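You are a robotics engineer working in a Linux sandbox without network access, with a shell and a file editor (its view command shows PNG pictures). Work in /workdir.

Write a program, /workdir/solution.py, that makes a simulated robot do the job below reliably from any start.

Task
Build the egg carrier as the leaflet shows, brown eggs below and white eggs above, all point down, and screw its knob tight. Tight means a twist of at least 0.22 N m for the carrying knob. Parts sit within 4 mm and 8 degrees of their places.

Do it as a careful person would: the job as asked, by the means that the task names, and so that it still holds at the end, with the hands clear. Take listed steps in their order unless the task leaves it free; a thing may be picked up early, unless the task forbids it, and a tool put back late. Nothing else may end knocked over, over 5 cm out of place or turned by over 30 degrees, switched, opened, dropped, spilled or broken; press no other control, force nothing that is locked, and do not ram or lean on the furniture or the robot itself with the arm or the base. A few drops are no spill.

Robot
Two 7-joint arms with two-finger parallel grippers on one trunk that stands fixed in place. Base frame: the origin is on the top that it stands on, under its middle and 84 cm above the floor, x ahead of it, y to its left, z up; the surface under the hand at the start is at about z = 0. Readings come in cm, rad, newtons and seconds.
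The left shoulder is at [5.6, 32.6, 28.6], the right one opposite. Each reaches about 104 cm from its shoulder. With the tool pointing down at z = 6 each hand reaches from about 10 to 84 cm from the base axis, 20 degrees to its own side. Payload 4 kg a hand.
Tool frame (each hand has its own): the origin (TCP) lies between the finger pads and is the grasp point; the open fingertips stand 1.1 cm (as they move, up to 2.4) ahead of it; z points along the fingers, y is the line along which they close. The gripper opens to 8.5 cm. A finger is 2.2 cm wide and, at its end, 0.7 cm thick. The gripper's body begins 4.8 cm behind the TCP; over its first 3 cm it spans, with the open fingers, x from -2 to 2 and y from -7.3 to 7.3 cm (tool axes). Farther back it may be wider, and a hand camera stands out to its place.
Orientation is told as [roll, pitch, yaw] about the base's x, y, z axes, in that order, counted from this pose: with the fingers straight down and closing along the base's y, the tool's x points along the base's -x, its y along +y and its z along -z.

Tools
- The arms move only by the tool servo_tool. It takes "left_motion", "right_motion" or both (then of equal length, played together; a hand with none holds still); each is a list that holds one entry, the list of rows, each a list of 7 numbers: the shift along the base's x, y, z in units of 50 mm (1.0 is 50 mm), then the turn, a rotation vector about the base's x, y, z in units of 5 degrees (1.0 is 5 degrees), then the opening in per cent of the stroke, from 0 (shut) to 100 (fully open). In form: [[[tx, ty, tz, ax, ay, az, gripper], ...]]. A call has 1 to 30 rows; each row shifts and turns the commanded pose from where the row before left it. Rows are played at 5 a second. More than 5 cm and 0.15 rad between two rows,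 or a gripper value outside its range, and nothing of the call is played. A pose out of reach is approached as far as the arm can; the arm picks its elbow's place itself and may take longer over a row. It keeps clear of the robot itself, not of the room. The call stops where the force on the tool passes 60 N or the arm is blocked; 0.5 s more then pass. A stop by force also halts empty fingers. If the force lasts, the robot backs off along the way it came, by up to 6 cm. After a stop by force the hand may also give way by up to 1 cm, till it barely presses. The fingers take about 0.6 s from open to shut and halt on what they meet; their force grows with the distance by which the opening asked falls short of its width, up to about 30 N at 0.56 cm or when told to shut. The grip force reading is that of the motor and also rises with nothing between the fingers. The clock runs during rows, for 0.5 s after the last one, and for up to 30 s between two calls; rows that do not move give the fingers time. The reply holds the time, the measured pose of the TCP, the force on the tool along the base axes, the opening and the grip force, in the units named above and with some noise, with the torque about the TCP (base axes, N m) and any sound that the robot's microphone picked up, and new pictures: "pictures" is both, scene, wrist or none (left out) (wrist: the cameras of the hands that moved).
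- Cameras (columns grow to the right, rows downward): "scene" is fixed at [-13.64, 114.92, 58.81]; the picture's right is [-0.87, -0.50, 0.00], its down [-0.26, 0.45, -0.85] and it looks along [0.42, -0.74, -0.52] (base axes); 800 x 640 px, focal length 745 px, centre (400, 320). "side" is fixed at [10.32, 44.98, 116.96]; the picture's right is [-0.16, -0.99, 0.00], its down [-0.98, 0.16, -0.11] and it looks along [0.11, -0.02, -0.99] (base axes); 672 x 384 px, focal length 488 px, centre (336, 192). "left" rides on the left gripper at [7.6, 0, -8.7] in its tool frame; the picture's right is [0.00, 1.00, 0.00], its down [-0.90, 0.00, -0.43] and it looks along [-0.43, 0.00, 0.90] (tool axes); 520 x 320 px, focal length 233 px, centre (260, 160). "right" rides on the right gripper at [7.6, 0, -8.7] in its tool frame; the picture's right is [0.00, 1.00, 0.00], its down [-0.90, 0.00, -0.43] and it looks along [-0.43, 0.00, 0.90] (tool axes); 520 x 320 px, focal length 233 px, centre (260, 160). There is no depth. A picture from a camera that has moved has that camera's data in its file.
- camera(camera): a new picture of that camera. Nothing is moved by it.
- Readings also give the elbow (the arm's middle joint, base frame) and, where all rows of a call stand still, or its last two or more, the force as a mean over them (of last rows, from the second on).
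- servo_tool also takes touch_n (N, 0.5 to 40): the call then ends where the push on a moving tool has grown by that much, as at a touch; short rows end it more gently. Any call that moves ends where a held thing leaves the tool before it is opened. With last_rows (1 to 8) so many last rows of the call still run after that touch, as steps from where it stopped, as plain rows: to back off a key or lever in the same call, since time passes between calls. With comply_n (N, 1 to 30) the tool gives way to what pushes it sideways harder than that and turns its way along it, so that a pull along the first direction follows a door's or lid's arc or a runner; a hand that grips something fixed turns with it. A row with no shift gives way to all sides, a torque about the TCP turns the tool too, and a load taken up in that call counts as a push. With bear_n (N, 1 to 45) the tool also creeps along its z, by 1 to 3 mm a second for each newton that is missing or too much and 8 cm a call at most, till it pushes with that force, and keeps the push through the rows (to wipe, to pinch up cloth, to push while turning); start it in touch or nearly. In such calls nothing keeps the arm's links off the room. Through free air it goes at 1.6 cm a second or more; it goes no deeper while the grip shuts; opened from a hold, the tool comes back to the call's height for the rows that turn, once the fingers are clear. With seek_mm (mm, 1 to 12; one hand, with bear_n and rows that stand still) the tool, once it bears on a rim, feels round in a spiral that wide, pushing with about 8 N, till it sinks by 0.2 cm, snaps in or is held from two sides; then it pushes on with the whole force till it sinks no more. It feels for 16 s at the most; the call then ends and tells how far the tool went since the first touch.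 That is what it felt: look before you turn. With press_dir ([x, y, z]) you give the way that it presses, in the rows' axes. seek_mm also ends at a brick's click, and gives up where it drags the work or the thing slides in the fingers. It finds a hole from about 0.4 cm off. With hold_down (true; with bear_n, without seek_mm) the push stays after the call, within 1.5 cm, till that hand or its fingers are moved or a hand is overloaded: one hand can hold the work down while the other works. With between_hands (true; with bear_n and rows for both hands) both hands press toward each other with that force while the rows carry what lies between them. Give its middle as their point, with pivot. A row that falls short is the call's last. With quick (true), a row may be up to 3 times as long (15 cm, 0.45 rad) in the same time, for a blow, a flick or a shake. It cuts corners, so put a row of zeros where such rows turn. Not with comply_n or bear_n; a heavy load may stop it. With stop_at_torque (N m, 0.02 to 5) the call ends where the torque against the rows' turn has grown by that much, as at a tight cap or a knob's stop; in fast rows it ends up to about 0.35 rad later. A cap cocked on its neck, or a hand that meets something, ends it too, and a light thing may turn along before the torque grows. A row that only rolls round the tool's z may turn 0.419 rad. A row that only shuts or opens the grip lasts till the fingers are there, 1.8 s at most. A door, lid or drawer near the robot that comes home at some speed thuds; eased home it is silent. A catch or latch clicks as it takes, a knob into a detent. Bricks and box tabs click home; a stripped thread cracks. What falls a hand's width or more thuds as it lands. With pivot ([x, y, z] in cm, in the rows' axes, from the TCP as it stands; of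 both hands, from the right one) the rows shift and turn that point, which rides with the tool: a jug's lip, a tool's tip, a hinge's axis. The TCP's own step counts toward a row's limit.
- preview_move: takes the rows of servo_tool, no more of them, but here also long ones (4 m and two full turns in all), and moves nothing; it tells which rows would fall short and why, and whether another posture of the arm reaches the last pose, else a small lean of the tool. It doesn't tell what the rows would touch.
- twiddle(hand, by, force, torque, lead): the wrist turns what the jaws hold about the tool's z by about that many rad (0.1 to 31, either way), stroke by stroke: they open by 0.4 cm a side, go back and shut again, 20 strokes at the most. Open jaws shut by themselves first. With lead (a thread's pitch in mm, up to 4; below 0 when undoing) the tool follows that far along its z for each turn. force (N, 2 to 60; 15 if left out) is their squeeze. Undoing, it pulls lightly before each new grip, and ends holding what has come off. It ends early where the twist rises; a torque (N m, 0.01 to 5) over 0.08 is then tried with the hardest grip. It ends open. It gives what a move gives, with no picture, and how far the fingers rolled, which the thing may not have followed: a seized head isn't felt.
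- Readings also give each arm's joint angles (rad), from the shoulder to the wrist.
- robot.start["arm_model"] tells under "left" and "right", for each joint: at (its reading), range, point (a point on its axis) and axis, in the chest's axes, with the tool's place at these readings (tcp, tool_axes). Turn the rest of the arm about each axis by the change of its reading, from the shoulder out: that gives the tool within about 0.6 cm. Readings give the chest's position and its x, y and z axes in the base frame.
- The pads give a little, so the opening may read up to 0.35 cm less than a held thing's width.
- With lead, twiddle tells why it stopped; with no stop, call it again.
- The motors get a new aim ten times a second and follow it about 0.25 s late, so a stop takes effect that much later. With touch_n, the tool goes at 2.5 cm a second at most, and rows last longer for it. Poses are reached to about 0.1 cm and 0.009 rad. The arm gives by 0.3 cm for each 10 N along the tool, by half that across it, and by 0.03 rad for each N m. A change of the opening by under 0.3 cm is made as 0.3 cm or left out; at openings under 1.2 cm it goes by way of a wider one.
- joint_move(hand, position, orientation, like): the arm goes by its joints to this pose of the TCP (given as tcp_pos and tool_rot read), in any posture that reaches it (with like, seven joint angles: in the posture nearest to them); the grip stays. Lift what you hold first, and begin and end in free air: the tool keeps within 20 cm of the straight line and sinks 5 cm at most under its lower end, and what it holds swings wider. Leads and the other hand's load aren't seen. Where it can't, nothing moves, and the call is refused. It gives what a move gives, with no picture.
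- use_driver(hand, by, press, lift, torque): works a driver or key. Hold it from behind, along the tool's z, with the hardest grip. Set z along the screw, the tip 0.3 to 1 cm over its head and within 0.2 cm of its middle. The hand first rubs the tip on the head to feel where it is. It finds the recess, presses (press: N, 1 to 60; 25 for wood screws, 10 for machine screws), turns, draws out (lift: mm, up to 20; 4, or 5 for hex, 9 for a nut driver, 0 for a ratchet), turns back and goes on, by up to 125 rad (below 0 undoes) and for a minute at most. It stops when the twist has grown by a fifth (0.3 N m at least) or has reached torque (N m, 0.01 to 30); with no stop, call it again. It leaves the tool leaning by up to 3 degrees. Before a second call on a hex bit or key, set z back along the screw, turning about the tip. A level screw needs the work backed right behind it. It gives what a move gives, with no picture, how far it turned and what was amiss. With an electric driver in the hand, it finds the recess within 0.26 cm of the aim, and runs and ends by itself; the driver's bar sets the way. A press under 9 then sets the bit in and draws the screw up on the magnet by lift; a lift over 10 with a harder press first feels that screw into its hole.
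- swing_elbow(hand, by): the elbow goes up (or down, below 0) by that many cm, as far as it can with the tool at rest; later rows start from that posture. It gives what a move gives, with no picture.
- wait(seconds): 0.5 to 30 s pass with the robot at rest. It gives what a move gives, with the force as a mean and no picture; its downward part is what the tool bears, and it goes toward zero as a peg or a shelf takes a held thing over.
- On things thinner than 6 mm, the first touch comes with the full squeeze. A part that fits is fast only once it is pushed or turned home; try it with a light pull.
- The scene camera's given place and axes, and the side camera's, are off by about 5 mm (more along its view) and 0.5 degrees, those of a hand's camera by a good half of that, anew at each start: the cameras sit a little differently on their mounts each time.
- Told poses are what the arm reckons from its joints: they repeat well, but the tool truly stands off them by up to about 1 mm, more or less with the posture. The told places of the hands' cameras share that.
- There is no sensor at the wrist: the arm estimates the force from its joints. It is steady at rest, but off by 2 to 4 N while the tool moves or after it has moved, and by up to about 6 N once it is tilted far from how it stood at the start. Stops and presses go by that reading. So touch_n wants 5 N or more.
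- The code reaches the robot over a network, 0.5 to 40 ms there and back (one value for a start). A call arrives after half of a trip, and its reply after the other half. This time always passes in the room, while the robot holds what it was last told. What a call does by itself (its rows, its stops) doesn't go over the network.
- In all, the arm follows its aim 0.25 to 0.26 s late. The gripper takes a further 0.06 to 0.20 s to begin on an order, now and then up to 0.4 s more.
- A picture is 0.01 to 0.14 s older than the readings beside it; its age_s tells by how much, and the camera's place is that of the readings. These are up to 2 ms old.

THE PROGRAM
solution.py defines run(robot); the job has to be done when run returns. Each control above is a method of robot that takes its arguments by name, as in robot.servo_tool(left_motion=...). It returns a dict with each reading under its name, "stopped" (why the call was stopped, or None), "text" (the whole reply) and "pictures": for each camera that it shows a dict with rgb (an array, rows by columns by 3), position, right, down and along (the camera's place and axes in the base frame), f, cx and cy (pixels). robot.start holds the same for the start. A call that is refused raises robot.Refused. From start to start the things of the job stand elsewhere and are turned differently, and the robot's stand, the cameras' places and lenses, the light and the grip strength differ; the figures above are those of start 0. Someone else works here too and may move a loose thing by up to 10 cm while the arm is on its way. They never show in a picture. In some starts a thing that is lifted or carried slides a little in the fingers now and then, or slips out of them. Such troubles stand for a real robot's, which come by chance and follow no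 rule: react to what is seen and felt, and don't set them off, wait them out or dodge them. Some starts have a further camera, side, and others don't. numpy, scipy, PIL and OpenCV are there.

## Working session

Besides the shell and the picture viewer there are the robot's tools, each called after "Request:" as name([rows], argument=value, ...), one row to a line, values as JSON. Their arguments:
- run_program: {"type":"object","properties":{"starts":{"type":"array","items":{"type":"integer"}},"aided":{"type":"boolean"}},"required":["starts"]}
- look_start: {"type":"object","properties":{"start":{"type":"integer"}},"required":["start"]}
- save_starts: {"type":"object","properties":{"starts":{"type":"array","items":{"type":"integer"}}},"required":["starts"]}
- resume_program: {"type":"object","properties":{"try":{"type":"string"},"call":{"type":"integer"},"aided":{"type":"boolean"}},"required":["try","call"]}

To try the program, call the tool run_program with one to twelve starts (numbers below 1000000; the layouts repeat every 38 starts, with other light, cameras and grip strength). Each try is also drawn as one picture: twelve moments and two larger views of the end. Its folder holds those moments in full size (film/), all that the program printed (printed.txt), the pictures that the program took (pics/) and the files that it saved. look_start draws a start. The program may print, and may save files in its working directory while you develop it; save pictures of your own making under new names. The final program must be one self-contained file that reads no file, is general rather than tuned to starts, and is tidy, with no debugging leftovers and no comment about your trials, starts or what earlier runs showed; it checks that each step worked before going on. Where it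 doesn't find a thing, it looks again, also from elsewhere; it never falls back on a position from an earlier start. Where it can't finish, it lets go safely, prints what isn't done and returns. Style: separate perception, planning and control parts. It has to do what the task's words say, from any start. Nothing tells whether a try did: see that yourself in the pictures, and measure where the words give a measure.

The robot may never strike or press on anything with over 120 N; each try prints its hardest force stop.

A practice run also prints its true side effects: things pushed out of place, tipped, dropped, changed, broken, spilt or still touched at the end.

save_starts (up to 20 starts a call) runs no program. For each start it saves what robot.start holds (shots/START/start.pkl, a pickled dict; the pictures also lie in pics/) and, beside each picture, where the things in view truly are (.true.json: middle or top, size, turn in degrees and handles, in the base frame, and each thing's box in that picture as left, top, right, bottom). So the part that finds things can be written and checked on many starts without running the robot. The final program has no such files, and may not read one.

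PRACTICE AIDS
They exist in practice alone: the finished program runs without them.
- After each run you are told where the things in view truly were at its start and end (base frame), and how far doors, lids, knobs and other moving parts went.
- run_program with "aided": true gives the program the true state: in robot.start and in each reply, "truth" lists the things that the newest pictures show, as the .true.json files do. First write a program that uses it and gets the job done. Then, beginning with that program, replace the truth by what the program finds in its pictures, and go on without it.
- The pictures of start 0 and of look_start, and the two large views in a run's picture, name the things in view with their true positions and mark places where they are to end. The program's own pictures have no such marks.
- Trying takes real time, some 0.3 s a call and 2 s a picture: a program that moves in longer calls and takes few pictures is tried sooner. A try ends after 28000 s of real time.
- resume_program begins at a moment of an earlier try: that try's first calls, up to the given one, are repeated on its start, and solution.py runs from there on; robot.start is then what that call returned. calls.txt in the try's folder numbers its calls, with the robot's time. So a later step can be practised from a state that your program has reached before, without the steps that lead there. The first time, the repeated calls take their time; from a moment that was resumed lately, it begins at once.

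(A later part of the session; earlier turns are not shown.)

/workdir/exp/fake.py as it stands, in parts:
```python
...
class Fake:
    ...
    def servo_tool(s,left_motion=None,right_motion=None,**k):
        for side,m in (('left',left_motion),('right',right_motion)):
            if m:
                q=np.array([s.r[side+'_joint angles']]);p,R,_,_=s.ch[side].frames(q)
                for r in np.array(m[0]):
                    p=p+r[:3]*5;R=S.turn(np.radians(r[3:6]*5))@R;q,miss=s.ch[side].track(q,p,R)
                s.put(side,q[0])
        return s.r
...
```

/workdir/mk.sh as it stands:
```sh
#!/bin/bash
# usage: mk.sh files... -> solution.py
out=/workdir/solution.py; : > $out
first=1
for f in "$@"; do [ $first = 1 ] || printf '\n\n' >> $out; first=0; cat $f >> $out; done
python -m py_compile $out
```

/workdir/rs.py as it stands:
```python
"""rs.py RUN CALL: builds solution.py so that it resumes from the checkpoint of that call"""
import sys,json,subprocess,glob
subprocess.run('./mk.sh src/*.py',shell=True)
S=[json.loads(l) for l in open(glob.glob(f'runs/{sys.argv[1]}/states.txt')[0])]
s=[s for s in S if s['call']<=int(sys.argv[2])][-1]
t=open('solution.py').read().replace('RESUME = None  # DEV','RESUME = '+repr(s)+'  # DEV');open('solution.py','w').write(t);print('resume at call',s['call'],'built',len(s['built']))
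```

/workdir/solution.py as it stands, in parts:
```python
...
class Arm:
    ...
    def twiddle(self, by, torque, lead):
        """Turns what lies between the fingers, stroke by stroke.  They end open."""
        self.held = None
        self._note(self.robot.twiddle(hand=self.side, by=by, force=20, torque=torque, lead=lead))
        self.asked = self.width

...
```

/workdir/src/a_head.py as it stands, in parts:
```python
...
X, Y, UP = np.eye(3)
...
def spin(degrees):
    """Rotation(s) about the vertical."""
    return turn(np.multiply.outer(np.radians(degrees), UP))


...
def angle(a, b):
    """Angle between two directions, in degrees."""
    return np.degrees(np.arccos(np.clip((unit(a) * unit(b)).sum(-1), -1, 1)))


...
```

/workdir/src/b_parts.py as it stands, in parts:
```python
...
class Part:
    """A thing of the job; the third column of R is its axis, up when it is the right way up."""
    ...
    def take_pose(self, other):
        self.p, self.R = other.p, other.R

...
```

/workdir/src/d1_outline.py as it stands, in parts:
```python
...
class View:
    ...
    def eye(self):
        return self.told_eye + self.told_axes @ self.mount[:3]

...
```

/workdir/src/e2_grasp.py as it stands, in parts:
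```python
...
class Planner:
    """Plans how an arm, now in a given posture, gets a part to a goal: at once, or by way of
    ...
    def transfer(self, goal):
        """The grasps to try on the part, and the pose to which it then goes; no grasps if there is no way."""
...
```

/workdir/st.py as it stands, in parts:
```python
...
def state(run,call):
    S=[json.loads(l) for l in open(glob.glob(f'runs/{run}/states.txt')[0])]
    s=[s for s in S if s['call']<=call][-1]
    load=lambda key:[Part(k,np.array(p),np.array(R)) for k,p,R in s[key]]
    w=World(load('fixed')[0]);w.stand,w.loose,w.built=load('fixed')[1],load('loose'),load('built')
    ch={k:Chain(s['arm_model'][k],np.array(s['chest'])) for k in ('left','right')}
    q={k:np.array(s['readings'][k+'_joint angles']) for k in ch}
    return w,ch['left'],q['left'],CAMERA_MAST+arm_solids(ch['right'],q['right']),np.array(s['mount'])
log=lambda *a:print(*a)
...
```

```bash
cd /workdir; cat src/d1_outline.py
```

```text
# =============================================================================
# Perception: outlines in pictures
# =============================================================================

COLOURS = {     # ranges of hue (degrees), saturation and brightness
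    "brown egg": ((8, 29), (0.27, 0.72), (0.08, 1.0)),
    "white egg": ((0, 360), (0.0, 0.33), (0.18, 1.0)),
    "short spacer": ((0, 360), (0.0, 0.3), (0.14, 1.0)),
    "long spacer": ((0, 360), (0.0, 0.3), (0.14, 1.0)),
    "plate": ((200, 240), (0.35, 1.0), (0.05, 1.0)),
    "lid": ((40, 68), (0.45, 1.0), (0.12, 1.0)),
    "knob": ((0, 360), (0.0, 0.45), (0.0, 0.42)),
    "stand": ((0, 360), (0.0, 0.5), (0.0, 1.0)),
    "tray": ((28.5, 40), (0.55, 1.0), (0.12, 1.0)),
}


def turned_outline(eyes, profile, step, centre=(0.0, 0.0)):
    """The edges that a turned profile shows to each of the eyes (n, 3).  Yields points (n, m, 3),
    the outward normals of their planes of sight, and which of them show."""
    profile, origin = np.array(profile, float), np.array([*centre, 0.0])
    runs = np.diff(profile, axis=0)
    faces = unit(np.stack([runs[:, 1], -runs[:, 0]], 1))
    for k, (r, z) in enumerate(profile[1:-1]):
        out = circle(1.0, n=int(np.clip(2 * np.pi * r / step, 10, 22 / step)))
        points = origin + r * out + z * UP
        sight = eyes[:, None] - points
        before, after = (face[0] * out + face[1] * UP for face in faces[k:k + 2])
        first, second = (sight * before).sum(-1) > 0, (sight * after).sum(-1) > 0
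        convex = runs[k, 0] * runs[k + 1, 1] > runs[k, 1] * runs[k + 1, 0]
        if r <= BORE and faces[k:k + 2, 0].min() < 0:
            shown = second if faces[k, 0] < 0 else first
        elif length(runs[k:k + 2]).min() > 0.45:
            shown = (first | second) & convex
        else:
            shown = (first != second) & convex
        normals = unit(np.cross(np.cross(UP, out), sight))
        normals *= np.where((normals * (before + after)).sum(-1, keepdims=True) < 0, -1, 1)
        yield np.broadcast_to(points, sight.shape), normals, shown
    for (r, low), (wider, rise) in zip(profile, runs):
        if wider == 0 and rise > 1.0:
            toward = (eyes - origin) * (1, 1, 0)
            cos = np.minimum(r / np.maximum(length(toward), 1e-9), 1.0)[:, None]
            heights = np.linspace(low, low + rise, 3 + int(rise / step))[1:-1, None] * UP
            for side in (-1, 1):
                out = cos * unit(toward) + side * np.sqrt(1 - cos ** 2) * np.cross(UP, unit(toward))
                points = origin + r * out[:, None] + heights
                steep = length(toward) > r + 0.15 * np.abs(eyes[:, 2])
                yield points, np.broadcast_to(out[:, None], points.shape), np.tile(steep[:, None], len(heights))


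def egg_outline(eyes, profile, step):
    r, z = np.array(profile).T
    rise = unit(np.stack([np.gradient(z), -np.gradient(r)], 1))[:, 1]
    toward = unit(eyes)[:, None]
    across = unit(np.cross(toward, (0.01, 0.02, 1.0)))
    cos, sin, _ = circle(1.0, n=round(16 / step)).T[..., None]
    ring, reach = cos * across + sin * np.cross(toward, across), 2.4
    for _ in range(2):
        lean = np.minimum(reach / length(eyes)[:, None, None], 0.9)
        normals = np.sqrt(1 - lean ** 2) * ring + lean * toward
        points = unit(normals * (1, 1, 0)) * np.interp(normals[..., 2:], rise, r) + np.interp(normals[..., 2:], rise, z) * UP
        reach = (points * normals).sum(-1, keepdims=True)
    return points, normals, np.ones(points.shape[:2], bool)


def tray_outline(eyes, step):
    for out, along in ((X, Y), (-X, Y), (Y, X), (-Y, X)):
        half, facing = along @ TRAY_HALF, (eyes - out * TRAY_HALF) @ out > 0
        for edge, shown in ((out + UP, ~facing), (out - UP, facing)):
            points = edge * TRAY_HALF + np.arange(step - half, half, 1.5 * step)[:, None] * along
            normals = unit(np.cross(along, eyes[:, None] - points))
            normals *= np.where(normals @ edge < 0, -1, 1)[..., None]
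            yield np.broadcast_to(points, normals.shape), normals, np.tile(shown[:, None], len(points))


def outline(kind, eyes, step):
    """Outline points of a kind of part in its own frame, for each eye: as turned_outline, joined."""
    shape, model = SHAPES[kind], Part(kind, np.zeros(3))

    def joined(pieces, solids=()):
        points, normals, shown = (np.concatenate(column, 1) for column in zip(*pieces))
        for solid in solids:
            shown &= solid.chord(points, eyes[:, None]) < 0.3
        return points, normals, shown

    if model.is_egg:
        return egg_outline(eyes, shape.profile, step)
    if kind == "tray":
        return joined(tray_outline(eyes, step))
    body = joined(turned_outline(eyes, shape.profile, step), [] if model.is_spacer else model.solids())
    if not shape.hole_ring:
        return body
    r, (_, low, high) = shape.hole_radius, shape.drums[0]
    wall = (r + 1, high), (r, high), (r, low), (r + 1, low)
    rims = [rim for hole in model.holes() for rim in turned_outline(eyes, wall, 1.4 * step, hole[:2])]
    return joined([body, joined(rims, model.solids()[1:])])


def white_balanced(rgb):
    """The picture from 0 to 1, with the colour cast of its greyish areas taken out."""
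    sample = rgb[::4, ::4].reshape(-1, 3)
    bright = sample.max(1)
    grey = sample[(sample.min(1) > 0.68 * bright) & (bright > 45) & (bright < 240)]
    cast = np.median(grey / grey.mean(1, keepdims=True), 0) if len(grey) > 100 else 1.0
    return np.clip(rgb / (255 * cast), 0, 1).astype(np.float32)


@dataclass
class Trace:
    """Outline points in a picture: the points and the normals of their planes of sight in the base
    frame, their pixels, the outward directions in the picture, pixels per cm, and which show."""
    points: np.ndarray
    normals: np.ndarray
    pixels: np.ndarray
    across: np.ndarray
    scale: np.ndarray
    shown: np.ndarray

    def only(self, keep):
        return Trace(*(value[keep] for value in vars(self).values()))


class View:
    """A picture.  mount, which all pictures of a camera share, is the shift and turn by which the
    camera truly sits off its told place; cover are the solids of the robot that stood in sight."""

    def __init__(self, picture, mount, cover=(), opening=None):
        self.told_eye = np.array(picture["position"], float)
        self.told_axes = np.stack([picture[name] for name in ("right", "down", "along")], 1)
        self.f, self.centre = picture["f"], np.array([picture["cx"], picture["cy"]]) - 0.5
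        self.mount, self.cover = mount, Obstacles(cover)
        rgb = cv2.GaussianBlur(np.asarray(picture["rgb"], np.float32), (0, 0), 0.7)
        self.tones, self.hsv = np.log(rgb + 30), cv2.cvtColor(white_balanced(rgb), cv2.COLOR_RGB2HSV)
        self.depth = np.full(rgb.shape[:2], np.inf, np.float32)
        if opening is not None:
            self._mask_hand(opening)
        self.depth[:3] = self.depth[-3:] = self.depth[:, :3] = self.depth[:, -3:] = -np.inf
        self._colours, self._grains = {}, {}

    def _mask_hand(self, opening):
        self.depth[-22:] = 0.0
        balls = hand_in_sight(opening)
        local = (balls[:, :3] - CAMERA_AT) @ CAMERA_AXES - self.mount[:3]
        for (x, y, z), r in sorted(zip(local, balls[:, 3]), key=lambda ball: -ball[0][2]):
            u, v = self.centre + self.f * np.array([x, y]) / z
            cv2.circle(self.depth, (round(u), round(v)), round(self.f * r / z) + 3, float(z - r), -1)

    @property
    def eye(self):
        return self.told_eye + self.told_axes @ self.mount[:3]

    @property
    def axes(self):
        return self.told_axes @ turn(self.mount[3:])

    def project(self, points):
        """Pixels and depths of the points, and which of them are in the picture and clear of the hand."""
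        local = (points - self.eye) @ self.axes
        depth = np.maximum(local[..., 2], 1e-3)
        pixels = self.centre + self.f * local[..., :2] / depth[..., None]
        return pixels, depth, (depth > 2) & (depth < self.at(self.depth, pixels))

    def at(self, image, pixels):
        """The values of an image at the nearest pixels."""
        u, v = np.moveaxis(np.clip(pixels + 0.5, 0, np.array(image.shape[1::-1]) - 1).astype(int), -1, 0)
        return image[v, u]

    def sees(self, points, room):
        seen = self.project(points)[2]
        seen[seen] = ~(room.hide(points[seen], self.eye) | self.cover.hide(points[seen], self.eye))
        return seen

    def traces(self, kind, centres, R, step):
        """The outlines of a kind of part, turned by R, at each of the centres; near ones share theirs."""
        _, first, cell = np.unique(np.round(centres / 4) @ (1e6, 1e3, 1), return_index=True, return_inverse=True)
        points, normals, shown = outline(kind, (self.eye - centres[first]) @ R, step)
        order = np.argsort(~shown, 1, kind="stable")[:, :shown.sum(1).max()]
        points, normals, shown = (a[np.arange(len(first))[:, None], order] for a in (points @ R.T, normals @ R.T, shown))
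        flat = (normals @ self.axes)[..., :2]
        points = centres[:, None] + points[cell]
        pixels, depth, clear = self.project(points)
        scale = self.f / (depth * length(flat)[cell] + 1e-6)
        return Trace(points, normals[cell], pixels, unit(flat)[cell], scale, shown[cell] & clear)

    def trace(self, part, room, step=0.3):
        """The outline points of a part that nothing hides."""
        trace = self.traces(part.kind, part.p[None], part.R, step)
        trace = trace.only(trace.shown)
        return trace.only(self.sees(trace.points, room))

    def colour(self, kind):
        """Where the picture has the colour of this kind of part."""
        if kind not in self._colours:
            low, high = np.array(COLOURS[kind]).T
            self._colours[kind] = ((self.hsv >= low - 1e-4) & (self.hsv <= high + 1e-4)).all(-1)
        return self._colours[kind]

    def grain(self, blur):
        """The edges within about so many pixels: their doubled direction (two layers) and their clarity."""
        blur = round(2 * blur) / 2
        if blur not in self._grains:
            gx, gy = (cv2.Sobel(self.tones, -1, dx, 1 - dx, scale=0.125) for dx in (1, 0))
            tensor = np.dstack([(gx * gx - gy * gy).sum(-1), (2 * gx * gy).sum(-1), (gx * gx + gy * gy).sum(-1)])
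            gain = np.exp(-2 * self.tones.mean(-1))
            noise = 4 * np.percentile((tensor[..., 2] / gain)[::4, ::4], 35) * gain + 0.02 ** 2
            tensor, noise = (cv2.GaussianBlur(layer, (0, 0), blur) for layer in (tensor, noise))
            self._grains[blur] = (tensor / (tensor[..., 2] + noise)[..., None]).astype(np.float16)
        return self._grains[blur]

    def hints(self, kind, points, size):
        """At which of the points the picture has the kind's colour and edges that run in several
        directions, within the size."""
        pixels, depth, clear = self.project(points)
        blur = np.clip(round(0.6 * size * self.f / np.median(depth[clear] if clear.any() else depth)), 2, 16)
        coloured = cv2.GaussianBlur(self.colour(kind).astype(np.float32), (0, 0), 1.5 * blur)
        grain = self.at(self.grain(blur), pixels).astype(float)
        return (self.at(coloured, pixels) > 0.22) & (grain[:, 2] - length(grain[:, :2]) > 0.3)

    def agreement(self, kind, trace, blur=0.5):
        """For each outline point, from 0 to 1: does an edge of the right run and colour lie there?"""
        x, y = np.moveaxis(trace.across, -1, 0)
        edge = (self.at(self.grain(blur), trace.pixels)[..., :2] * np.stack([x * x - y * y, 2 * x * y], -1)).sum(-1)
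        inside = self.at(self.colour(kind), trace.pixels - (2.0 + blur) * trace.across)
        return np.clip(edge, 0, 1) * np.where(inside, 1.0, 0.25)

    def edges(self, kind, trace, reach):
        """How many pixels outward of each outline point the likeliest edge lies, and its weight."""
        offsets = np.arange(-2 * round(reach) - 3, 2 * round(reach) + 4) / 2
        pixels = (trace.pixels[:, None] + offsets[:, None] * trace.across[:, None]).astype(np.float32)
        tones = cv2.remap(self.tones, pixels[..., 0], pixels[..., 1], cv2.INTER_LINEAR, borderMode=cv2.BORDER_REPLICATE)
        slope = length(tones[:, 2:] - tones[:, :-2])
        before, peak, after, offsets = slope[:, :-2], slope[:, 1:-1], slope[:, 2:], offsets[2:-2]
        inside = self.at(self.colour(kind), pixels[:, 2:-2] - 2.5 * trace.across[:, None])
        weight = ((peak >= before) & (peak > after)) * peak ** 2 / (peak ** 2 + 0.06 ** 2) * np.where(inside, 1.0, 0.2)
        best = np.arange(len(peak)), np.argmax(weight * np.sqrt(peak) * np.exp(-(1.4 * offsets / reach) ** 2), 1)
        fraction = 0.25 * (before - after)[best] / np.minimum((before - 2 * peak + after)[best], -1e-6)
        return offsets[best[1]] + np.clip(fraction, -0.25, 0.25), weight[best]


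def adjust(parts, spreads, views, rooms, reaches, mounts=(), frame=np.eye(3)):
    """Moves the parts, and the given camera mounts, until the outlines lie on the pictures' edges.
    A part's spread tells how far it may be off: three shifts and three turns, along the frame's axes.
    Parts beyond the last spread ride on the first part.  Each round looks for edges within its
    reach (cm).  Returns the moved parts."""
    bodies = [k if k < len(spreads) else 0 for k in range(len(parts))]
    stiffness = np.concatenate([*spreads, *[MOUNT_SPREAD] * len(mounts)]) ** -2.0
    moved = np.zeros(len(stiffness))
    for reach in reaches:
        rows = [row for part, k, room in zip(parts, bodies, rooms) for view in views
                for row in _edge_rows(part, parts[k].p, k, view, room, reach, mounts, len(moved))]
        if not rows:
            break
        J, miss, weight, slack = (np.concatenate(column) for column in zip(*rows))
        for k in range(2 * len(spreads)):
            J[:, 3 * k:3 * k + 3] = J[:, 3 * k:3 * k + 3] @ frame
        step = np.zeros(len(moved))
        for tolerance in (0.8, 0.5, 0.35, 0.3):
            trust = weight / (1 + ((miss - J @ step) / (tolerance * slack)) ** 2) ** 2 / (0.4 * slack) ** 2
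            normal = J.T @ (J * trust[:, None]) + np.diag(stiffness)
            step = np.linalg.solve(normal, J.T @ (trust * miss) - stiffness * moved)
        moved += step
        changes = step.reshape(-1, 2, 3)
        parts = [part.turned(turn(frame @ changes[k, 1]), parts[k].p).shifted(frame @ changes[k, 0])
                 for part, k in zip(parts, bodies)]
        for mount, change in zip(mounts, changes[len(spreads):]):
            mount += change.ravel()
    return parts


def _edge_rows(part, pivot, index, view, room, reach, mounts, size):
    """What one view's edges say about one part: derivatives, misses, weights and reach, in pixels."""
    trace = view.trace(part, room)
    if len(trace.points) > 4:
        slack = np.clip(reach * np.median(trace.scale), 1.5, 16)
        miss, weight = view.edges(part.kind, trace, slack)
        pull, J = trace.normals * trace.scale[:, None], np.zeros((len(miss), size))
        J[:, 6 * index:6 * index + 6] = np.hstack([pull, np.cross(trace.points - pivot, pull)])
        for k, mount in enumerate(mounts):
            if mount is view.mount:
                first = size - 6 * (len(mounts) - k)
                J[:, first:first + 6] = -np.hstack([pull @ view.axes, np.cross(trace.points - view.eye, pull) @ view.axes])
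        yield J, miss, weight, np.full(len(miss), slack)


MOUNT_SPREAD = np.array([0.4, 0.4, 0.6, 0.008, 0.008, 0.008])


def tally(view, kind, trace, blur=0.5):
    """For six sides of an outline: the sum of its points' agreement, and their number."""
    side = np.argmax(trace.normals @ circle(1.0, n=6).T, -1)
    members = (side[..., None] == np.arange(6)) & trace.shown[..., None]
    return np.array([(view.agreement(kind, trace, blur)[..., None] * members).sum(-2), members.sum(-2)])


def all_round(tallies):
    """From 0 to 1: how well an outline is borne out on all of its sides.  Little of it in sight counts as poor."""
    return np.exp(np.log((tallies[0] + 0.4) / (tallies[1] + 1.5)).mean(-1))


def support(part, views, room):
    return all_round(sum(tally(view, part.kind, view.trace(part, room)) for view in views))
```

```bash
cd /workdir; cat src/d2_find.py; cat sv.py dev.py; ls runs
```

```text
# =============================================================================
# Perception: finding and measuring the parts
# =============================================================================

FREE_SPREAD = np.array([0.8, 0.8, 0.3, 0.3, 0.3, 0.3])
RESTING_SPREAD = np.array([0.6, 0.6, 0.02, 0.003, 0.003, 0.3])
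FAR_REACHES, NEAR_REACHES = (0.9, 0.6, 0.4, 0.25, 0.15), (0.3, 0.15, 0.1)
SEARCH_GROUPS = (      # the kinds, largest first; the pitch of the search; the support that leaves no doubt
    (("plate", "lid"), 0.7, 0.5),
    (("brown egg", "white egg"), 0.5, 0.45),
    (("knob", "long spacer", "short spacer"), 0.4, 0.55),
)


def patch(middle, reach, pitch):
    """A level square of points."""
    x, y = grid(*[np.arange(-reach, reach + 1e-6, pitch)] * 2)
    return middle + np.stack([x, y, 0 * x], 1)


def resting_turns(kind):
    """The orientations in which a kind of part may rest, as finely as the search needs them."""
    if kind in ("tray", "stand"):
        return [np.eye(3)]
    if SHAPES[kind].hole_ring:
        return list(spin(np.arange(0, 60, 12)))
    leans = {"knob": ((90, 10), (180, 1)), "long spacer": ((90, 16), (50, 12))}.get(kind, ((90, 12),))
    turns = [spin(360 * k / n) @ turn(np.radians(lean) * Y) for lean, n in leans for k in range(n)]
    return [np.eye(3)] + [R for R in turns if kind == "knob" or R[:, 2] @ (0.01, 1, 3) > 0]


def likely_places(kind, views, room, spots, tolerance):
    """Yields the parts, resting on the spots, whose outlines the views show best within the tolerance."""
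    shape = SHAPES[kind]
    size = max(shape.radius, 0.75 * shape.half_height) if shape.radius < 3 else 0.6 * shape.radius
    middles = spots + (2.2 if kind in ("tray", "stand") else min(1.5, shape.half_height)) * UP
    seen = np.array([view.sees(middles, room) for view in views])
    hinted = kind == "tray" or np.array([view.hints(kind, middles, size) for view in views])
    keep = (seen & hinted).sum(0) >= np.maximum(0.45 * seen.sum(0), 1)
    spots, seen, turns = spots[keep], seen[:, keep], np.array(resting_turns(kind))
    centres = np.array([spots + Part(kind, UP, R).drop() * UP for R in turns])
    tallies = np.zeros((2, len(turns), len(spots), 6))
    for view, rows in zip(views, seen):
        for k, R in enumerate(turns if rows.any() else ()):
            trace = view.traces(kind, centres[k, rows], R, 0.4 + 0.16 * shape.radius)
            tallies[:, k, rows] += tally(view, kind, trace, np.clip(tolerance * np.median(trace.scale), 1, 8))
    score = all_round(tallies)
    while score.size and score.max() > 0.28:
        k, best = np.unravel_index(np.argmax(score), score.shape)
        yield Part(kind, centres[k, best], turns[k])
        alike = (np.abs(turns[:, :, 2] @ turns[k, :, 2]) > 0.75) | (shape.radius > 2)
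        score[np.ix_(alike, length(spots - spots[best]) < 0.7 * shape.radius + 0.5)] = 0


def fit(part, spread, views, room, reaches):
    return adjust([part], [spread], views, [room], reaches)[0]


def misfit(part, views, room):
    """From 0 to 1: how far the edges in the pictures lie off the part's outline."""
    traces = [(view, trace) for view in views for trace in [view.trace(part, room)] if len(trace.points)]
    if not traces:
        return 1.0
    miss, weight = np.hstack([view.edges(part.kind, trace, 2.5) for view, trace in traces])
    return 1 - np.mean(weight / (1 + (miss / 0.8) ** 2))


def settled(part, world, leeway=10):
    """The part in the resting pose next to its own, and how far it may be off that; None if none is near."""
    axis = part.axis
    if part.is_egg:
        seats = world.holes() + EGG_SEAT * UP
        seat = seats[np.argmin(length(seats - part.p))]
        if length(seat - part.p) < 1.0:
            spread = np.array([0.15, 0.15, 0.05, 0.3, 0.3, 0.3])
            return (Part(part.kind, seat), spread * (1, 1, 1, 0.03, 0.03, 1)) if part.lean < 1.5 * leeway else (part, spread)
    if min(part.lean, 180 - part.lean) < leeway:
        axis = UP * np.sign(axis[2])
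    elif not part.is_egg:
        if abs(part.lean - 90) > leeway:
            return None
        axis = unit(axis * (1, 1, 0))
    rested = Part(part.kind, part.p.copy(), upright_to(axis) @ upright_to(part.axis).T @ part.R)
    levels = [world.floor(part.p, reach) + rested.drop() for reach in (-0.5, 0, part.shape.radius)]
    rested.p[2] = min(levels, key=lambda level: abs(level - part.p[2]))
    if abs(rested.p[2] - part.p[2]) > min(0.06 * leeway, 0.6):
        return None
    rolls = part.is_egg and abs(axis[2]) < 1
    return rested, np.array([0.6, 0.6, 0.08, 0.2, 0.2, 0.2]) if rolls else RESTING_SPREAD


def measure(part, views, room, world, reaches=FAR_REACHES):
    """The pose, near the given one, that fits the views best; a resting pose if it fits nearly as well as any."""
    free = fit(part, FREE_SPREAD, views, room, reaches)
    if part.is_egg and free.lean > 30:
        ends = free, Part(part.kind, free.p, free.R @ upright_to(-UP))
        free = part = min((fit(egg, FREE_SPREAD, views, room, reaches) for egg in ends), key=lambda egg: misfit(egg, views, room))
    rests = [fit(*rest, views, room, rounds) for start, rounds in ((part, reaches), (free, NEAR_REACHES))
             for rest in [settled(start, world, 18)] if rest]
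    return min([free] + rests, key=lambda pose: misfit(pose, views, room) + 0.06 * (pose is free))


def overlap(a, b):
    """How deep two parts reach into each other."""
    balls = np.vstack([a.balls(), [*a.p, 0.5]])
    return -Obstacles(b.solids()).clearance(balls[None, :, :3], balls[:, 3])[0]


def detect(group, views, world, area=None, lenience=0.0):
    """Looks for the group's missing parts in the views, on the spots of the area (a middle and a
    radius), and adds them to the world.  Returns the finds that remain in doubt, the likeliest first."""
    kinds, pitch, sure = group
    room, spots, doubts = world.room(), world.spots(pitch, area), []
    spots = spots[room.clearance(spots[:, None] + 1.3 * UP, np.zeros(1)) > 0.5]

    def apart(part):
        return all(overlap(part, other) < 0.5 for other in world.parts() if other is not world.tray)

    for kind in kinds:
        places = spots.copy()
        if kind.endswith("egg"):
            places = np.vstack([spots[spots[:, 2] <= MAT_TOP], world.holes() + (EGG_SEAT - SHAPES[kind].half_height) * UP])
        elif SHAPES[kind].hole_ring:
            places[:, 2] = world.floor(spots, 3.0)
        guesses = filter(apart, likely_places(kind, views, room, places, 0.6 * pitch))
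        for _ in range(world.missing(kind) + 6):
            guess = world.missing(kind) and next(guesses, None)
            if guess:
                part = measure(guess, views, world.room(), world)
                score = support(part, views, world.room())
                if score > sure + 0.1 and apart(part):
                    world.loose.append(part)
                else:
                    doubts.append((score, part))
    remaining = []
    for score, part in sorted(doubts, key=lambda doubt: -doubt[0]):
        if world.missing(part.kind) and apart(part) and score > 0.3:
            (world.loose if support(part, views, world.room()) > sure - lenience else remaining).append(part)
    return [part for part in remaining if world.missing(part.kind) and apart(part)]


def best_place(kind, views, room, spots):
    """The tray or the stand on one of the spots, or None."""
    spread = RESTING_SPREAD * (3, 3, 1, 1, 1, 0.01)
    found = [fit(guess, spread, views, room, FAR_REACHES) for guess in islice(likely_places(kind, views, room, spots, 0.5), 3)]
    return max(found, key=lambda part: support(part, views, room), default=None)


def find_tray(view):
    """The egg tray, which is the largest orange thing in a picture of the counter, or None."""
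    orange = cv2.morphologyEx(view.colour("tray").astype(np.uint8), cv2.MORPH_OPEN, np.ones((5, 5), np.uint8))
    if orange.sum() < 500:
        return None
    ray = view.axes @ [*(np.median(np.argwhere(orange), 0)[::-1] - view.centre) / view.f, 1]
    middle = view.eye + ray * (MAT_TOP + TRAY_HALF[2] - view.eye[2]) / ray[2]
    return best_place("tray", [view], Obstacles([]), patch(middle - TRAY_HALF[2] * UP, 11, 0.7))


def calibrate(world, views, reaches):
    """Fits the cameras' mounts and all parts at once, with the parts that rest on something kept on it."""
    parts = [part for part in world.parts() if part not in world.built]
    fixed = RESTING_SPREAD * (1, 1, 1, 0.3, 0.3, 0.03)
    starts = [settled(part, world, 5) or (part, FREE_SPREAD) if part in world.loose else (part, fixed) for part in parts]
    mounts = list({id(view.mount): view.mount for view in views}.values())
    fitted = adjust(*zip(*starts), views, [world.room(part) for part in parts], reaches, mounts)
    for part, pose in zip(parts, fitted):
        part.take_pose(pose)
    world.kitchen = Kitchen(world.tray)
from dev import *
RUNS={10:'runs/013_start10',**{s:f'runs/014_start{s}' for s in (40,41,45,47,50,58,63,65,67)}}
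COL=[bar((5.6,32.6,0),(5.6,32.6,30),5.5)]
def load(s):
    pics=[loadpic(f) for f in sorted(glob.glob(RUNS[s]+'/pics/*left.png'))[1:9]]
    m=np.zeros(6);return pics,[View(p,m,COL,8.5) for p in pics],m
def true_parts(s):
    out=[]
    for t in truth(s%38):
        k=t['name'].replace('egg plate','plate');y,ti=np.radians(t['yaw']),np.radians(t['tilt'])
        out.append(Part(k,np.array(t['centre'],float),spin(t['yaw'])@turn(ti*X) if k!='plate' or ti>0.01 else spin(t['yaw'])))
    return out
def true_world(s):
    o=offs(s%38);w=World(Part('tray',np.array([33,70.8+o,2.4])));w.stand=Part('stand',np.array([27,51.5+o,2.]))
    w.loose=[p for p in true_parts(s) if p.lean<3];return w
def calibrated(s):
    pics,views,m=load(s);w=true_world(s);ps=[w.tray]+w.loose
    sp=[np.array([.3,.3,.02,.002,.002,.02])]*len(ps)
    new=adjust(ps,sp,views,[w.room(p) for p in ps],(.6,.4,.25,.15,.15),[m])
    off=np.mean([b.p-a.p for a,b in zip(ps,new)],0)
    for a,b in zip(ps,new): a.p,a.R=b.p,b.R
    return pics,views,m,w,off
import os,sys,time,re
os.chdir('/workdir')
from tl import *
for _f in sorted(glob.glob('src/*.py')): exec(compile(open(_f).read(),_f,'exec'))
np.set_printoptions(precision=2,suppress=True,linewidth=170)
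def draw(view,rgb,parts,room=None,s=1.0,mask=False):
    im=cv2.resize(rgb,None,fx=s,fy=s,interpolation=cv2.INTER_CUBIC).copy()
    if mask:
        m=cv2.resize(np.isfinite(view.depth).astype(np.uint8),None,fx=s,fy=s)>0;im[m]=(im[m]*.7+[70,0,70]).astype(np.uint8)
    for p in parts:
        r=room or Obstacles([x for o in parts if o is not p for x in o.solids()])
        t=view.trace(p,r);a=view.agreement(p.kind,t)
        for (u,v),x in zip((t.pixels+.5)*s,a): cv2.circle(im,(int(u),int(v)),1 if s>1.4 else 0,(0,255,0) if x>.5 else (255,0,0),-1)
    return im
003_start0
004_start0
005_start0
006_start0
007_start0
008_start0
008_start4
008_start6
009_start0
009_start38
011_start38
011_start76
013_start10
014_start39
014_start40
014_start41
014_start45
014_start47
014_start50
014_start58
014_start63
014_start65
014_start67
015_start0
016_start0
016_start10
016_start12
016_start2
016_start20
016_start26
016_start29
016_start3
017_start0
017_start29
```

```bash
cd /workdir; cat > t22.py <<'E'
from st import *
cases=(('016_start2',363),('016_start20',334),('016_start29',554),('016_start3',456),('016_start26',394),('016_start0',27),('016_start0',55),('016_start10',59),('016_start12',193))
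def goal_of(run,call):
    L=[l for l in open(f'runs/{run}/log.txt') if '== PLACE' in l and int(l[1:].split()[0])<=call][-1]
    m=re.search(r'PLACE (.*?) \[(.*)\]',L);return Part(m[1],np.array(m[2].split(),float),spin(90) if not m[1].endswith('egg') else np.eye(3))
if __name__=='__main__':
  for run,call in cases:
    w,ch,q,fx,m=state(run,call);goal=goal_of(run,call)
    print('##',run,call,goal.kind,goal.p)
    for part in [p for p in w.loose if p.kind==goal.kind][:2]:
      for hop in range(4):
        t=time.time();g,target=Planner(w,ch,q,fx,part).transfer(goal)
        print('   ',part.p,round(part.lean),'->',len(g),'goal' if target is goal else (target.p,round(target.lean)),'lean',g and round(angle(g[0].R[:,2],-UP)),f'{time.time()-t:.1f}s')
        if target is goal or not g: break
        part.take_pose(target)
E
timeout 550 python t22.py
```

```text
## 016_start2 363 white egg [31.49 24.06 12.5 ]
    [59.13 42.94  2.32] 113 -> 4 (array([31.88, -0.02,  3.52]), 80) lean 56 14.5s
    [31.88 -0.02  3.52] 80 -> 4 goal lean 65 0.3s
## 016_start20 334 white egg [31.59 48.91 12.51]
    [54.97 67.52  2.31] 113 -> 4 (array([32.  ,  1.63,  3.75]), 113) lean 48 12.9s
    [32.    1.63  3.75] 113 -> 4 (array([30.  , 70.93,  4.56]), 0) lean 60 12.7s
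    [30.   70.93  4.56] 0 -> 4 goal lean 8 0.6s
## 016_start29 554 white egg [26.83 26.2  12.51]
    [56.65 54.29  2.35] 112 -> 4 (array([28.88, -1.96,  3.75]), 112) lean 41 15.1s
    [28.88 -1.96  3.75] 112 -> 4 goal lean 45 13.1s
## 016_start3 456 knob [26.99 71.43 21.35]
    [46.59 18.19  3.18] 0 -> 4 (array([31.98, 42.43,  3.2 ]), 0) lean 23 6.7s
    [31.98 42.43  3.2 ] 0 -> 4 goal lean 0 0.1s
## 016_start26 394 knob [27.   61.56 21.38]
    [23.54 37.56  3.23] 0 -> 4 (array([31.98, 10.08,  3.2 ]), 0) lean 30 8.0s
    [31.98 10.08  3.2 ] 0 -> 4 goal lean 0 0.1s
## 016_start0 27 short spacer [26.92 51.42  3.6 ]
    [15.48 43.8   0.98] 90 -> 2 goal lean 53 16.5s
## 016_start0 55 short spacer [26.92 51.42  3.6 ]
    [39.43  1.43  2.4 ] 90 -> 4 goal lean 53 2.4s
## 016_start10 59 short spacer [26.95 31.46  3.62]
    [35.03 11.48  2.4 ] 90 -> 4 goal lean 52 17.8s
## 016_start12 193 brown egg [22.22 38.86  6.06]
    [22.32 38.84  6.08] 7 -> 0 goal lean [] 0.2s
```

```bash
cd /workdir; python rs.py 016_start26 394; sed -n 390,398p runs/016_start26/calls.txt | cut -c1-200; grep -n "PLACE knob" runs/016_start26/log.txt runs/016_start3/log.txt
```

```text
resume at call 394 built 18
390 765.8 s camera
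391 767.8 s servo_tool
392 769.6 s servo_tool
393 771.0 s servo_tool
394 771.0 s camera
395 779.3 s joint_move
runs/016_start26/log.txt:248:[394 p100 t771 c78] == PLACE knob [27.   61.56 21.38]
runs/016_start3/log.txt:279:[456 p115 t923 c91] == PLACE knob [26.99 71.43 21.35]
runs/016_start3/log.txt:289:[482 p121 t978 c97] == PLACE knob [26.99 71.43 21.35]
runs/016_start3/log.txt:298:[503 p127 t1016 c104] == PLACE knob [26.99 71.43 21.35]
runs/016_start3/log.txt:307:[525 p133 t1057 c111] == PLACE knob [26.99 71.43 21.35]
runs/016_start3/log.txt:316:[548 p139 t1100 c118] == PLACE knob [26.99 71.43 21.35]
runs/016_start3/log.txt:325:[571 p145 t1142 c124] == PLACE knob [26.99 71.43 21.35]
runs/016_start3/log.txt:334:[593 p151 t1184 c132] == PLACE knob [26.99 71.43 21.35]
runs/016_start3/log.txt:344:[616 p157 t1229 c139] == PLACE knob [26.99 71.43 21.35]
runs/016_start3/log.txt:353:[639 p163 t1272 c147] == PLACE knob [26.99 71.43 21.35]
runs/016_start3/log.txt:362:[662 p169 t1316 c154] == PLACE knob [26.99 71.43 21.35]
```

Request:
resume_program(try="016_start26", call=394, aided=true)

```text
start 26: the program ran to its end; ended at 1053 s after 59 calls; force stops 0; side effects: none; picture: runs/018_start26/film.png
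truly, at the start (base frame, cm): short spacer middle [40.1, 44.2, 2.4], turned -15.0 degrees; egg plate middle [38.5, 26.5, 2.5], turned -90.0 degrees; brown egg middle [24.0, 86.8, 4.6], turned -90.0 degrees; brown egg middle [24.0, 80.8, 4.6], turned -90.0 degrees; brown egg middle [24.0, 74.8, 4.6], turned -90.0 degrees; brown egg middle [30.0, 86.8, 4.6], turned -90.0 degrees; brown egg middle [26.2, 49.4, 4.2], turned 29.0 degrees; brown egg middle [30.0, 74.8, 4.6], turned -90.0 degrees; long spacer middle [31.0, 40.9, 3.5], turned -110.0 degrees; egg plate middle [17.7, 11.9, 2.5], turned -178.0 degrees; white egg middle [36.0, 86.8, 4.6], turned -90.0 degrees; white egg middle [36.0, 80.8, 4.6], turned -90.0 degrees; white egg middle [35.9, 49.5, 4.2], turned 159.0 degrees; white egg middle [42.0, 86.8, 4.6], turned -90.0 degrees; white egg middle [42.0, 80.8, 4.6], turned -90.0 degrees; white egg middle [42.0, 74.8, 4.6], turned -90.0 degrees
truly, at the end (base frame, cm): short spacer middle [27.1, 61.5, 3.6], turned -136.0 degrees; egg plate middle [27.0, 61.5, 5.7], turned -30.0 degrees; brown egg middle [22.4, 58.8, 6.0], turned 86.0 degrees; brown egg middle [31.6, 58.9, 6.1], turned -121.0 degrees; brown egg middle [27.0, 56.2, 6.0], turned -167.0 degrees; brown egg middle [31.6, 64.2, 6.1], turned 161.0 degrees; brown egg middle [27.0, 66.8, 6.0], turned 11.0 degrees; brown egg middle [22.4, 64.2, 6.1], turned -165.0 degrees; long spacer middle [27.0, 61.5, 8.9], turned -78.0 degrees; egg plate middle [27.0, 61.4, 12.1], turned -31.0 degrees; white egg middle [22.4, 58.8, 12.4], turned 176.0 degrees; white egg middle [22.5, 64.1, 12.5], turned -122.0 degrees; white egg middle [27.1, 66.7, 12.4], turned 123.0 degrees; white egg middle [31.6, 64.1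, 12.5], turned 163.0 degrees; white egg middle [31.6, 58.8, 12.5], turned -32.0 degrees; white egg middle [26.9, 56.1, 12.4], turned -12.0 degrees
```

```bash
cd /workdir; cut -c1-700 runs/018_start26/log.txt; cat runs/018_start26/printed.txt | head -30; tail -62 runs/018_start26/calls.txt | cut -c1-150 | tr '\n' ';'
```

```text
[394 p0 t771 c1] == PLACE knob [27.   61.56 21.38]
[394 p0 t771 c9]   options [8.47 8.79  inf]
[394 p0 t771 c9]   take knob [23.54 37.56  3.23] lean 0.0 4 to knob [31.98 10.08  3.2 ] lean 0.0
[399 p1 t791 c9]   locate knob [23.52 37.54  3.2 ] lean 0.0 moved [-0.01 -0.01 -0.04] presence 0.83
[402 p2 t796 c10]   locate knob [23.48 37.52  3.21] lean 0.0 moved [-0.05 -0.02  0.01] presence 0.85
[403 p2 t798 c10]   gripped 3.46 tool lean 30.2 q [-1.1   0.75 -0.65  2.27  0.24  0.72 -0.77]
[409 p3 t809 c10]   in hand knob [32.09 10.07 10.24] lean 0.1 slid [-0.08 -0.01  0.07] [-0.08  0.01 -0.01] presence 0.78 misfit 0.18
[409 p3 t809 c10]   hover tool lean 30.2 q [ 0.61  0.58 -0.83  2.22  1.13  1.09  0.47]
[419 p6 t825 c11]   examined knob [31.97 10.04  3.22] lean 0.0 was [31.98 10.08  3.2 ] 0.01 presence 0.78 misfit 0.28
[419 p6 t825 c11] == PLACE knob [27.   61.56 21.38]
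[419 p6 t825 c11]   options [2.56]
[419 p6 t825 c11]   take knob [31.97 10.04  3.22] lean 0.0 4 to goal
[421 p7 t826 c11]   locate knob [31.93 10.04  3.2 ] lean 0.0 moved [-0.04  0.   -0.02] presence 0.67
[424 p8 t832 c11]   locate knob [31.95 10.05  3.2 ] lean 0.0 moved [0.02 0.   0.  ] presence 0.79
[425 p8 t833 c11]   gripped 3.53 tool lean 0.26 q [ 0.71  0.53 -0.01  2.17  0.01  0.44 -1.25]
[431 p9 t843 c12]   in hand knob [27.08 61.52 24.23] lean 0.5 slid [-0.05  0.03  0.02] [-0.37  0.28  0.6 ] presence 0.73 misfit 0.25
[431 p9 t843 c12]   post seen [-0.   -0.01  0.  ]
[431 p9 t843 c12]   hover tool lean 0.62 q [ 0.07  0.31  1.31  1.86 -0.32  1.22 -1.28]
[433 p9 t846 c12]     arm [26.95 61.59 24.84] [0.02 0.04 0.25] F [3.6, 2.1, 2.6] T [-0.3   0.72  0.  ] w 3.53 | stopped in row 7 (left hand): the force on the tool changed by as much as was asked; the commanded pose now lies on the row's line | left joints allow a turn about the tool's z of: [4.712, -2.618]
[435 p9 t848 c12]     arm [26.95 61.53 24.38] [ 0.02 -0.02  0.74] F [3.8, 3.6, 3.5] T [-0.41  0.65 -0.02] w 3.53 | stopped in row 6 (left hand): the force on the tool changed by as much as was asked; the commanded pose now lies on the row's line | left joints allow a turn about the tool's z of: [4.712, -2.618]
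[436 p9 t850 c12]     arm [26.95 61.53 24.38] [ 0.02 -0.02  0.74] F [4.2, 3.6, 3.5] T [-0.36  0.69 -0.03] w 3.53 | stopped in row 5 (left hand): the force on the tool changed by as much as was asked; the commanded pose now lies on the row's line | left joints allow a turn about the tool's z of: [4.712, -2.618]
[436 p9 t850 c12]   knob on [ 0.02 -0.02  0.74]
[437 p9 t901 c12]     arm [27.01 61.55 24.05] None F [2.7, 1.1, 4.4] T [-0.06  0.51  0.09] w 5.28 | None | fingers rolled: 12.497 strokes: 5
[437 p9 t901 c12]   twiddled [ 0.08 -0.    0.41]
[438 p10 t901 c12]   built knob [26.99 61.58 21.87] lean 0.1 off [-0.01  0.02  0.49] presence 0.76 1
[439 p10 t962 c12]     arm [26.97 61.52 23.89] None F [1.6, 0.2, 2.9] T [0.08 0.35 0.02] w 5.15 | None | fingers rolled: 12.497 strokes: 5
[439 p10 t962 c12]   twiddled [ 0.04 -0.03  0.25]
[440 p11 t962 c12]   built knob [26.99 61.58 21.63] lean 0.1 off [-0.01  0.02  0.25] presence 0.74 1
[441 p11 t1024 c12]     arm [26.96 61.53 23.61] None F [4.0, 1.1, 3.1] T [-0.17  0.71  0.08] w 5.15 | None | fingers rolled: 12.497 strokes: 5
[441 p11 t1024 c12]   twiddled [ 0.03 -0.02 -0.03]
[442 p12 t1024 c13]   built knob [26.99 61.57 21.4 ] lean 0.3 off [-0.01  0.01  0.02] presence 0.65 1
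[443 p12 t1038 c13]     arm [27.   61.54 23.57] None F [1.4, 1.2, 1.0] T [-0.2   0.22  0.13] w 5.15 | the twist at the wrist rose to the torque asked for | fingers rolled: 0.646 strokes: 2
[443 p12 t1038 c13]   twiddled [ 0.07 -0.01 -0.07]
[444 p13 t1038 c13]   built knob [26.99 61.57 21.38] lean 0.3 off [-0.01  0.02 -0.  ] presence 0.6 1
[447 p14 t1040 c13]   built knob [26.96 61.56 21.3 ] lean 0.4 off [-0.04  0.   -0.08] presence 0.61 1
[452 p16 t1050 c14]   built short spacer [27.   61.56  3.58] lean 0.0 (err [-0.1   0.06 -0.02] true 0) off [0. 0. 0.] presence 0.5 3
[452 p16 t1050 c14]   built plate [27.   61.54  5.82] lean 0.7 yaw 30.8 (err [-0.    0.04  0.12] true 0 yaw 30.0) off [-0.   -0.01  0.14] presence 0.72 3
[452 p16 t1050 c14]   built brown egg [26.98 66.89  6.09] lean 3.0 (err [-0.02  0.09  0.09] true 1) off [ 0.06  0.03 -0.04] presence 0.64 3
[452 p16 t1050 c14]   built brown egg [27.08 56.26  6.13] lean 0.0 (err [0.08 0.06 0.13] true 2) off [0. 0. 0.] presence 0.5 3
[452 p16 t1050 c14]   built brown egg [22.37 64.14  6.13] lean 0.0 (err [-0.03 -0.06  0.03] true 1) off [0. 0. 0.] presence 0.5 3
[452 p16 t1050 c14]   built brown egg [31.63 58.97  6.13] lean 0.0 (err [0.03 0.07 0.03] true 2) off [0. 0. 0.] presence 0.5 3
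[452 p16 t1050 c14]   built brown egg [22.39 58.85  6.1 ] lean 1.0 (err [-0.01  0.05  0.1 ] true 1) off [-0.06  0.01 -0.03] presence 0.31 3
[452 p16 t1050 c14]   built brown egg [31.55 64.27  6.13] lean 0.0 (err [-0.05  0.07  0.03] true 2) off [0. 0. 0.] presence 0.5 3
[452 p16 t1050 c14]   built long spacer [27.   61.56  8.88] lean 0.0 (err [ 0.    0.06 -0.02] true 0) off [0. 0. 0.] presence 0.5 3
[452 p16 t1050 c14]   built plate [27.01 61.51 12.06] lean 0.3 yaw 29.5 (err [ 0.01  0.11 -0.04] true 0 yaw 29.0) off [ 0.01 -0.05 -0.02] presence 0.73 3
[452 p16 t1050 c14]   built white egg [27.1  66.78 12.39] lean 1.5 (err [-0.    0.08 -0.01] true 2) off [ 0.1  -0.07 -0.14] presence 0.84 3
[452 p16 t1050 c14]   built white egg [27.   56.21 12.56] lean 0.7 (err [0.1  0.11 0.16] true 3) off [-0.   -0.05  0.03] presence 0.51 3
[452 p16 t1050 c14]   built white egg [22.46 64.19 12.51] lean 1.5 (err [-0.04  0.09  0.01] true 1) off [ 0.05 -0.02 -0.02] presence 0.84 3
[452 p16 t1050 c14]   built white egg [31.62 58.86 12.52] lean 0.5 (err [0.02 0.06 0.02] true 5) off [ 0.03 -0.05 -0.  ] presence 0.87 3
[452 p16 t1050 c14]   built white egg [22.34 58.97 12.6 ] lean 5.0 (err [-0.06  0.17  0.2 ] true 0) off [-0.07  0.07  0.07] presence 0.82 3
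[452 p16 t1050 c14]   built white egg [31.66 64.14 12.55] lean 1.8 (err [0.06 0.04 0.05] true 3) off [ 0.07 -0.07  0.02] presence 0.88 3
[452 p16 t1050 c14]   built long spacer [27.   61.56 15.28] lean 0.0 off [0. 0. 0.] presence 0.5 3
[452 p16 t1050 c14]   built lid [27.01 61.5  18.52] lean 0.1 yaw 29.4 off [ 0.01 -0.06  0.04] presence 0.77 3
[452 p16 t1050 c14]   built knob [26.99 61.54 21.37] lean 0.6 off [-0.01 -0.02 -0.01] presence 0.65 3
392 769.6 s servo_tool;393 771.0 s servo_tool;394 771.0 s camera;395 781.3 s joint_move;396 784.4 s joint_move;397 788.7 s joint_move;398 791.1 s joint_move;399 791.2 s camera;400 792.5 s servo_tool;401 796.2 s servo_tool;402 796.2 s camera;403 797.9 s servo_tool;404 799.4 s servo_tool;405 801.5 s joint_move;406 803.2 s joint_move;407 806.4 s joint_move;408 808.6 s joint_move;409 808.7 s camera;410 809.4 s servo_tool;411 813.6 s servo_tool;412 814.9 s servo_tool;413 816.4 s servo_tool;414 817.7 s joint_move;415 817.7 s camera;416 820.0 s joint_move;417 820.0 s camera;418 825.0 s joint_move;419 825.0 s camera;420 826.5 s joint_move;421 826.5 s camera;422 827.8 s servo_tool;423 831.5 s servo_tool;424 831.6 s camera;425 832.7 s servo_tool;426 834.3 s servo_tool;427 837.2 s joint_move;428 840.2 s joint_move;429 841.8 s joint_move;430 842.9 s joint_move;431 842.9 s camera;432 843.7 s servo_tool;433 845.8 s servo_tool;434 846.7 s servo_tool;435 848.4 s servo_tool;436 849.8 s servo_tool;437 900.9 s twiddle;438 900.9 s camera;439 961.8 s twiddle;440 961.8 s camera;441 1023.6 s twiddle;442 1023.6 s camera;443 1038.0 s twiddle;444 1038.0 s camera;445 1039.0 s servo_tool;446 1039.9 s servo_tool;447 1039.9 s camera;448 1042.0 s joint_move;449 1046.9 s joint_move;450 1046.9 s camera;451 1049.6 s joint_move;452 1049.6 s camera;453 1053.0 s joint_move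;
```

View /workdir/runs/018_start26/film.png

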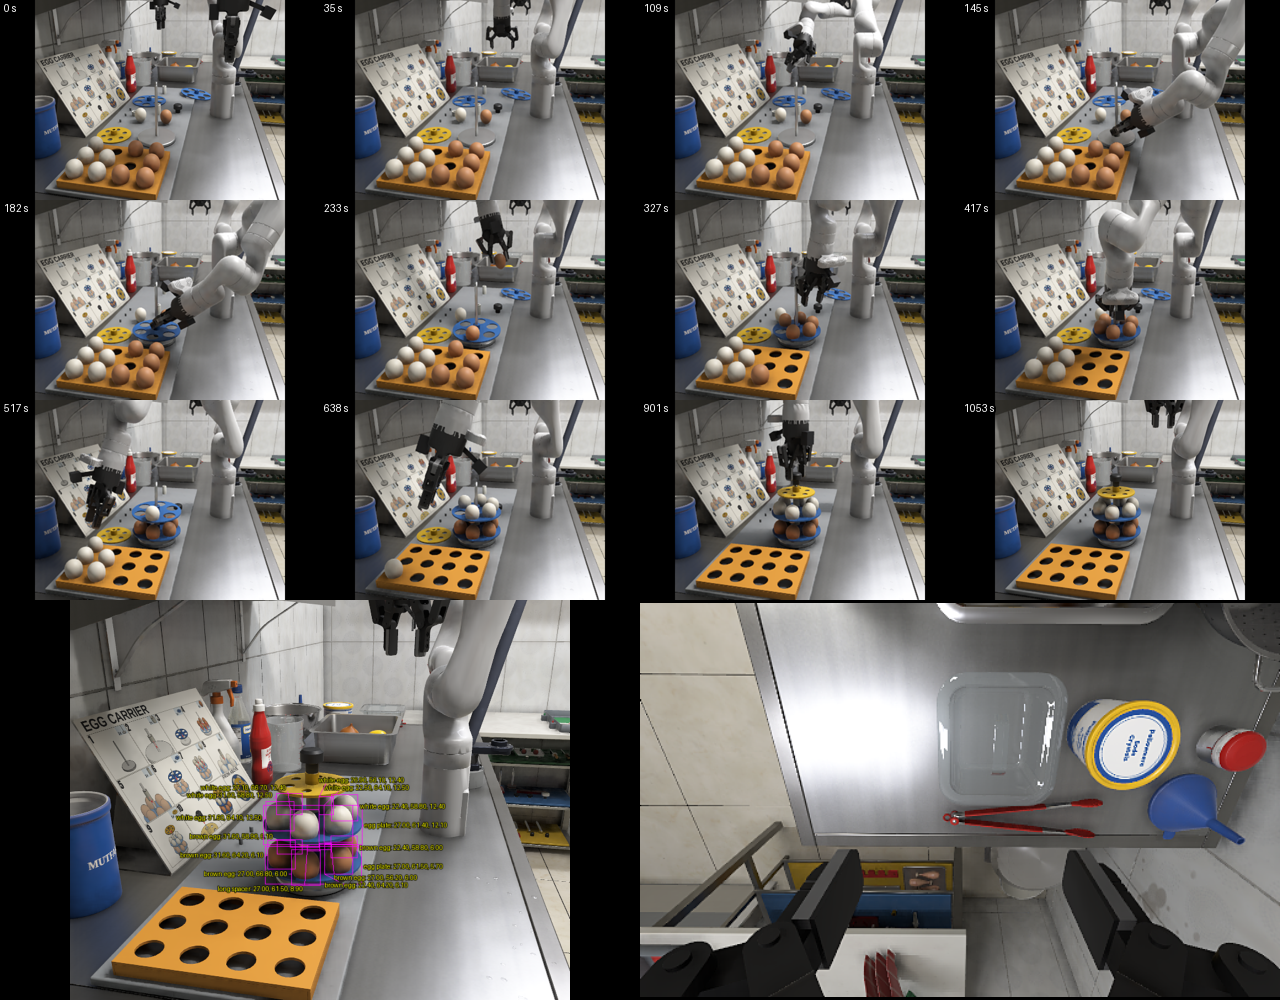

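```bash
cd /workdir; cat > exp/knob.py <<'E'
import numpy as np
def run(robot):
    def show(tag,r):
        extra=' '.join(l for l in r['text'].split('\n') if not l.startswith(('left_','right_','time_s','chest','left joints')))
        print(tag,'yaw',round(r['left_tool_rot'][2],4),'T',r['left_torque'],'F',r['left_force'],'w',r['left_gripper_width'],r['left_gripper_force'],'z',r['left_tcp_pos'][2],'|',extra[:200])
    def rows(a,g,n=1,**k): return robot.servo_tool(left_motion=[[[0,0,0,0,0,-np.degrees(a)/5,g]]*n+[[0,0,0,0,0,0,g]]*3],**k)
    show('open',rows(0,60))
    show('shut',rows(0,0))
    for i in range(14):
        r=rows(0.02,0);show(f'step{i}',r)
    show('open',rows(0,60))
    for tq in (0.4,0.5,0.7,1.0,1.5):
        show(f'tw{tq}',robot.twiddle(hand='left',by=3,force=20,torque=tq,lead=1.25))
E
cp exp/knob.py solution.py
```

```text
(no output)
```

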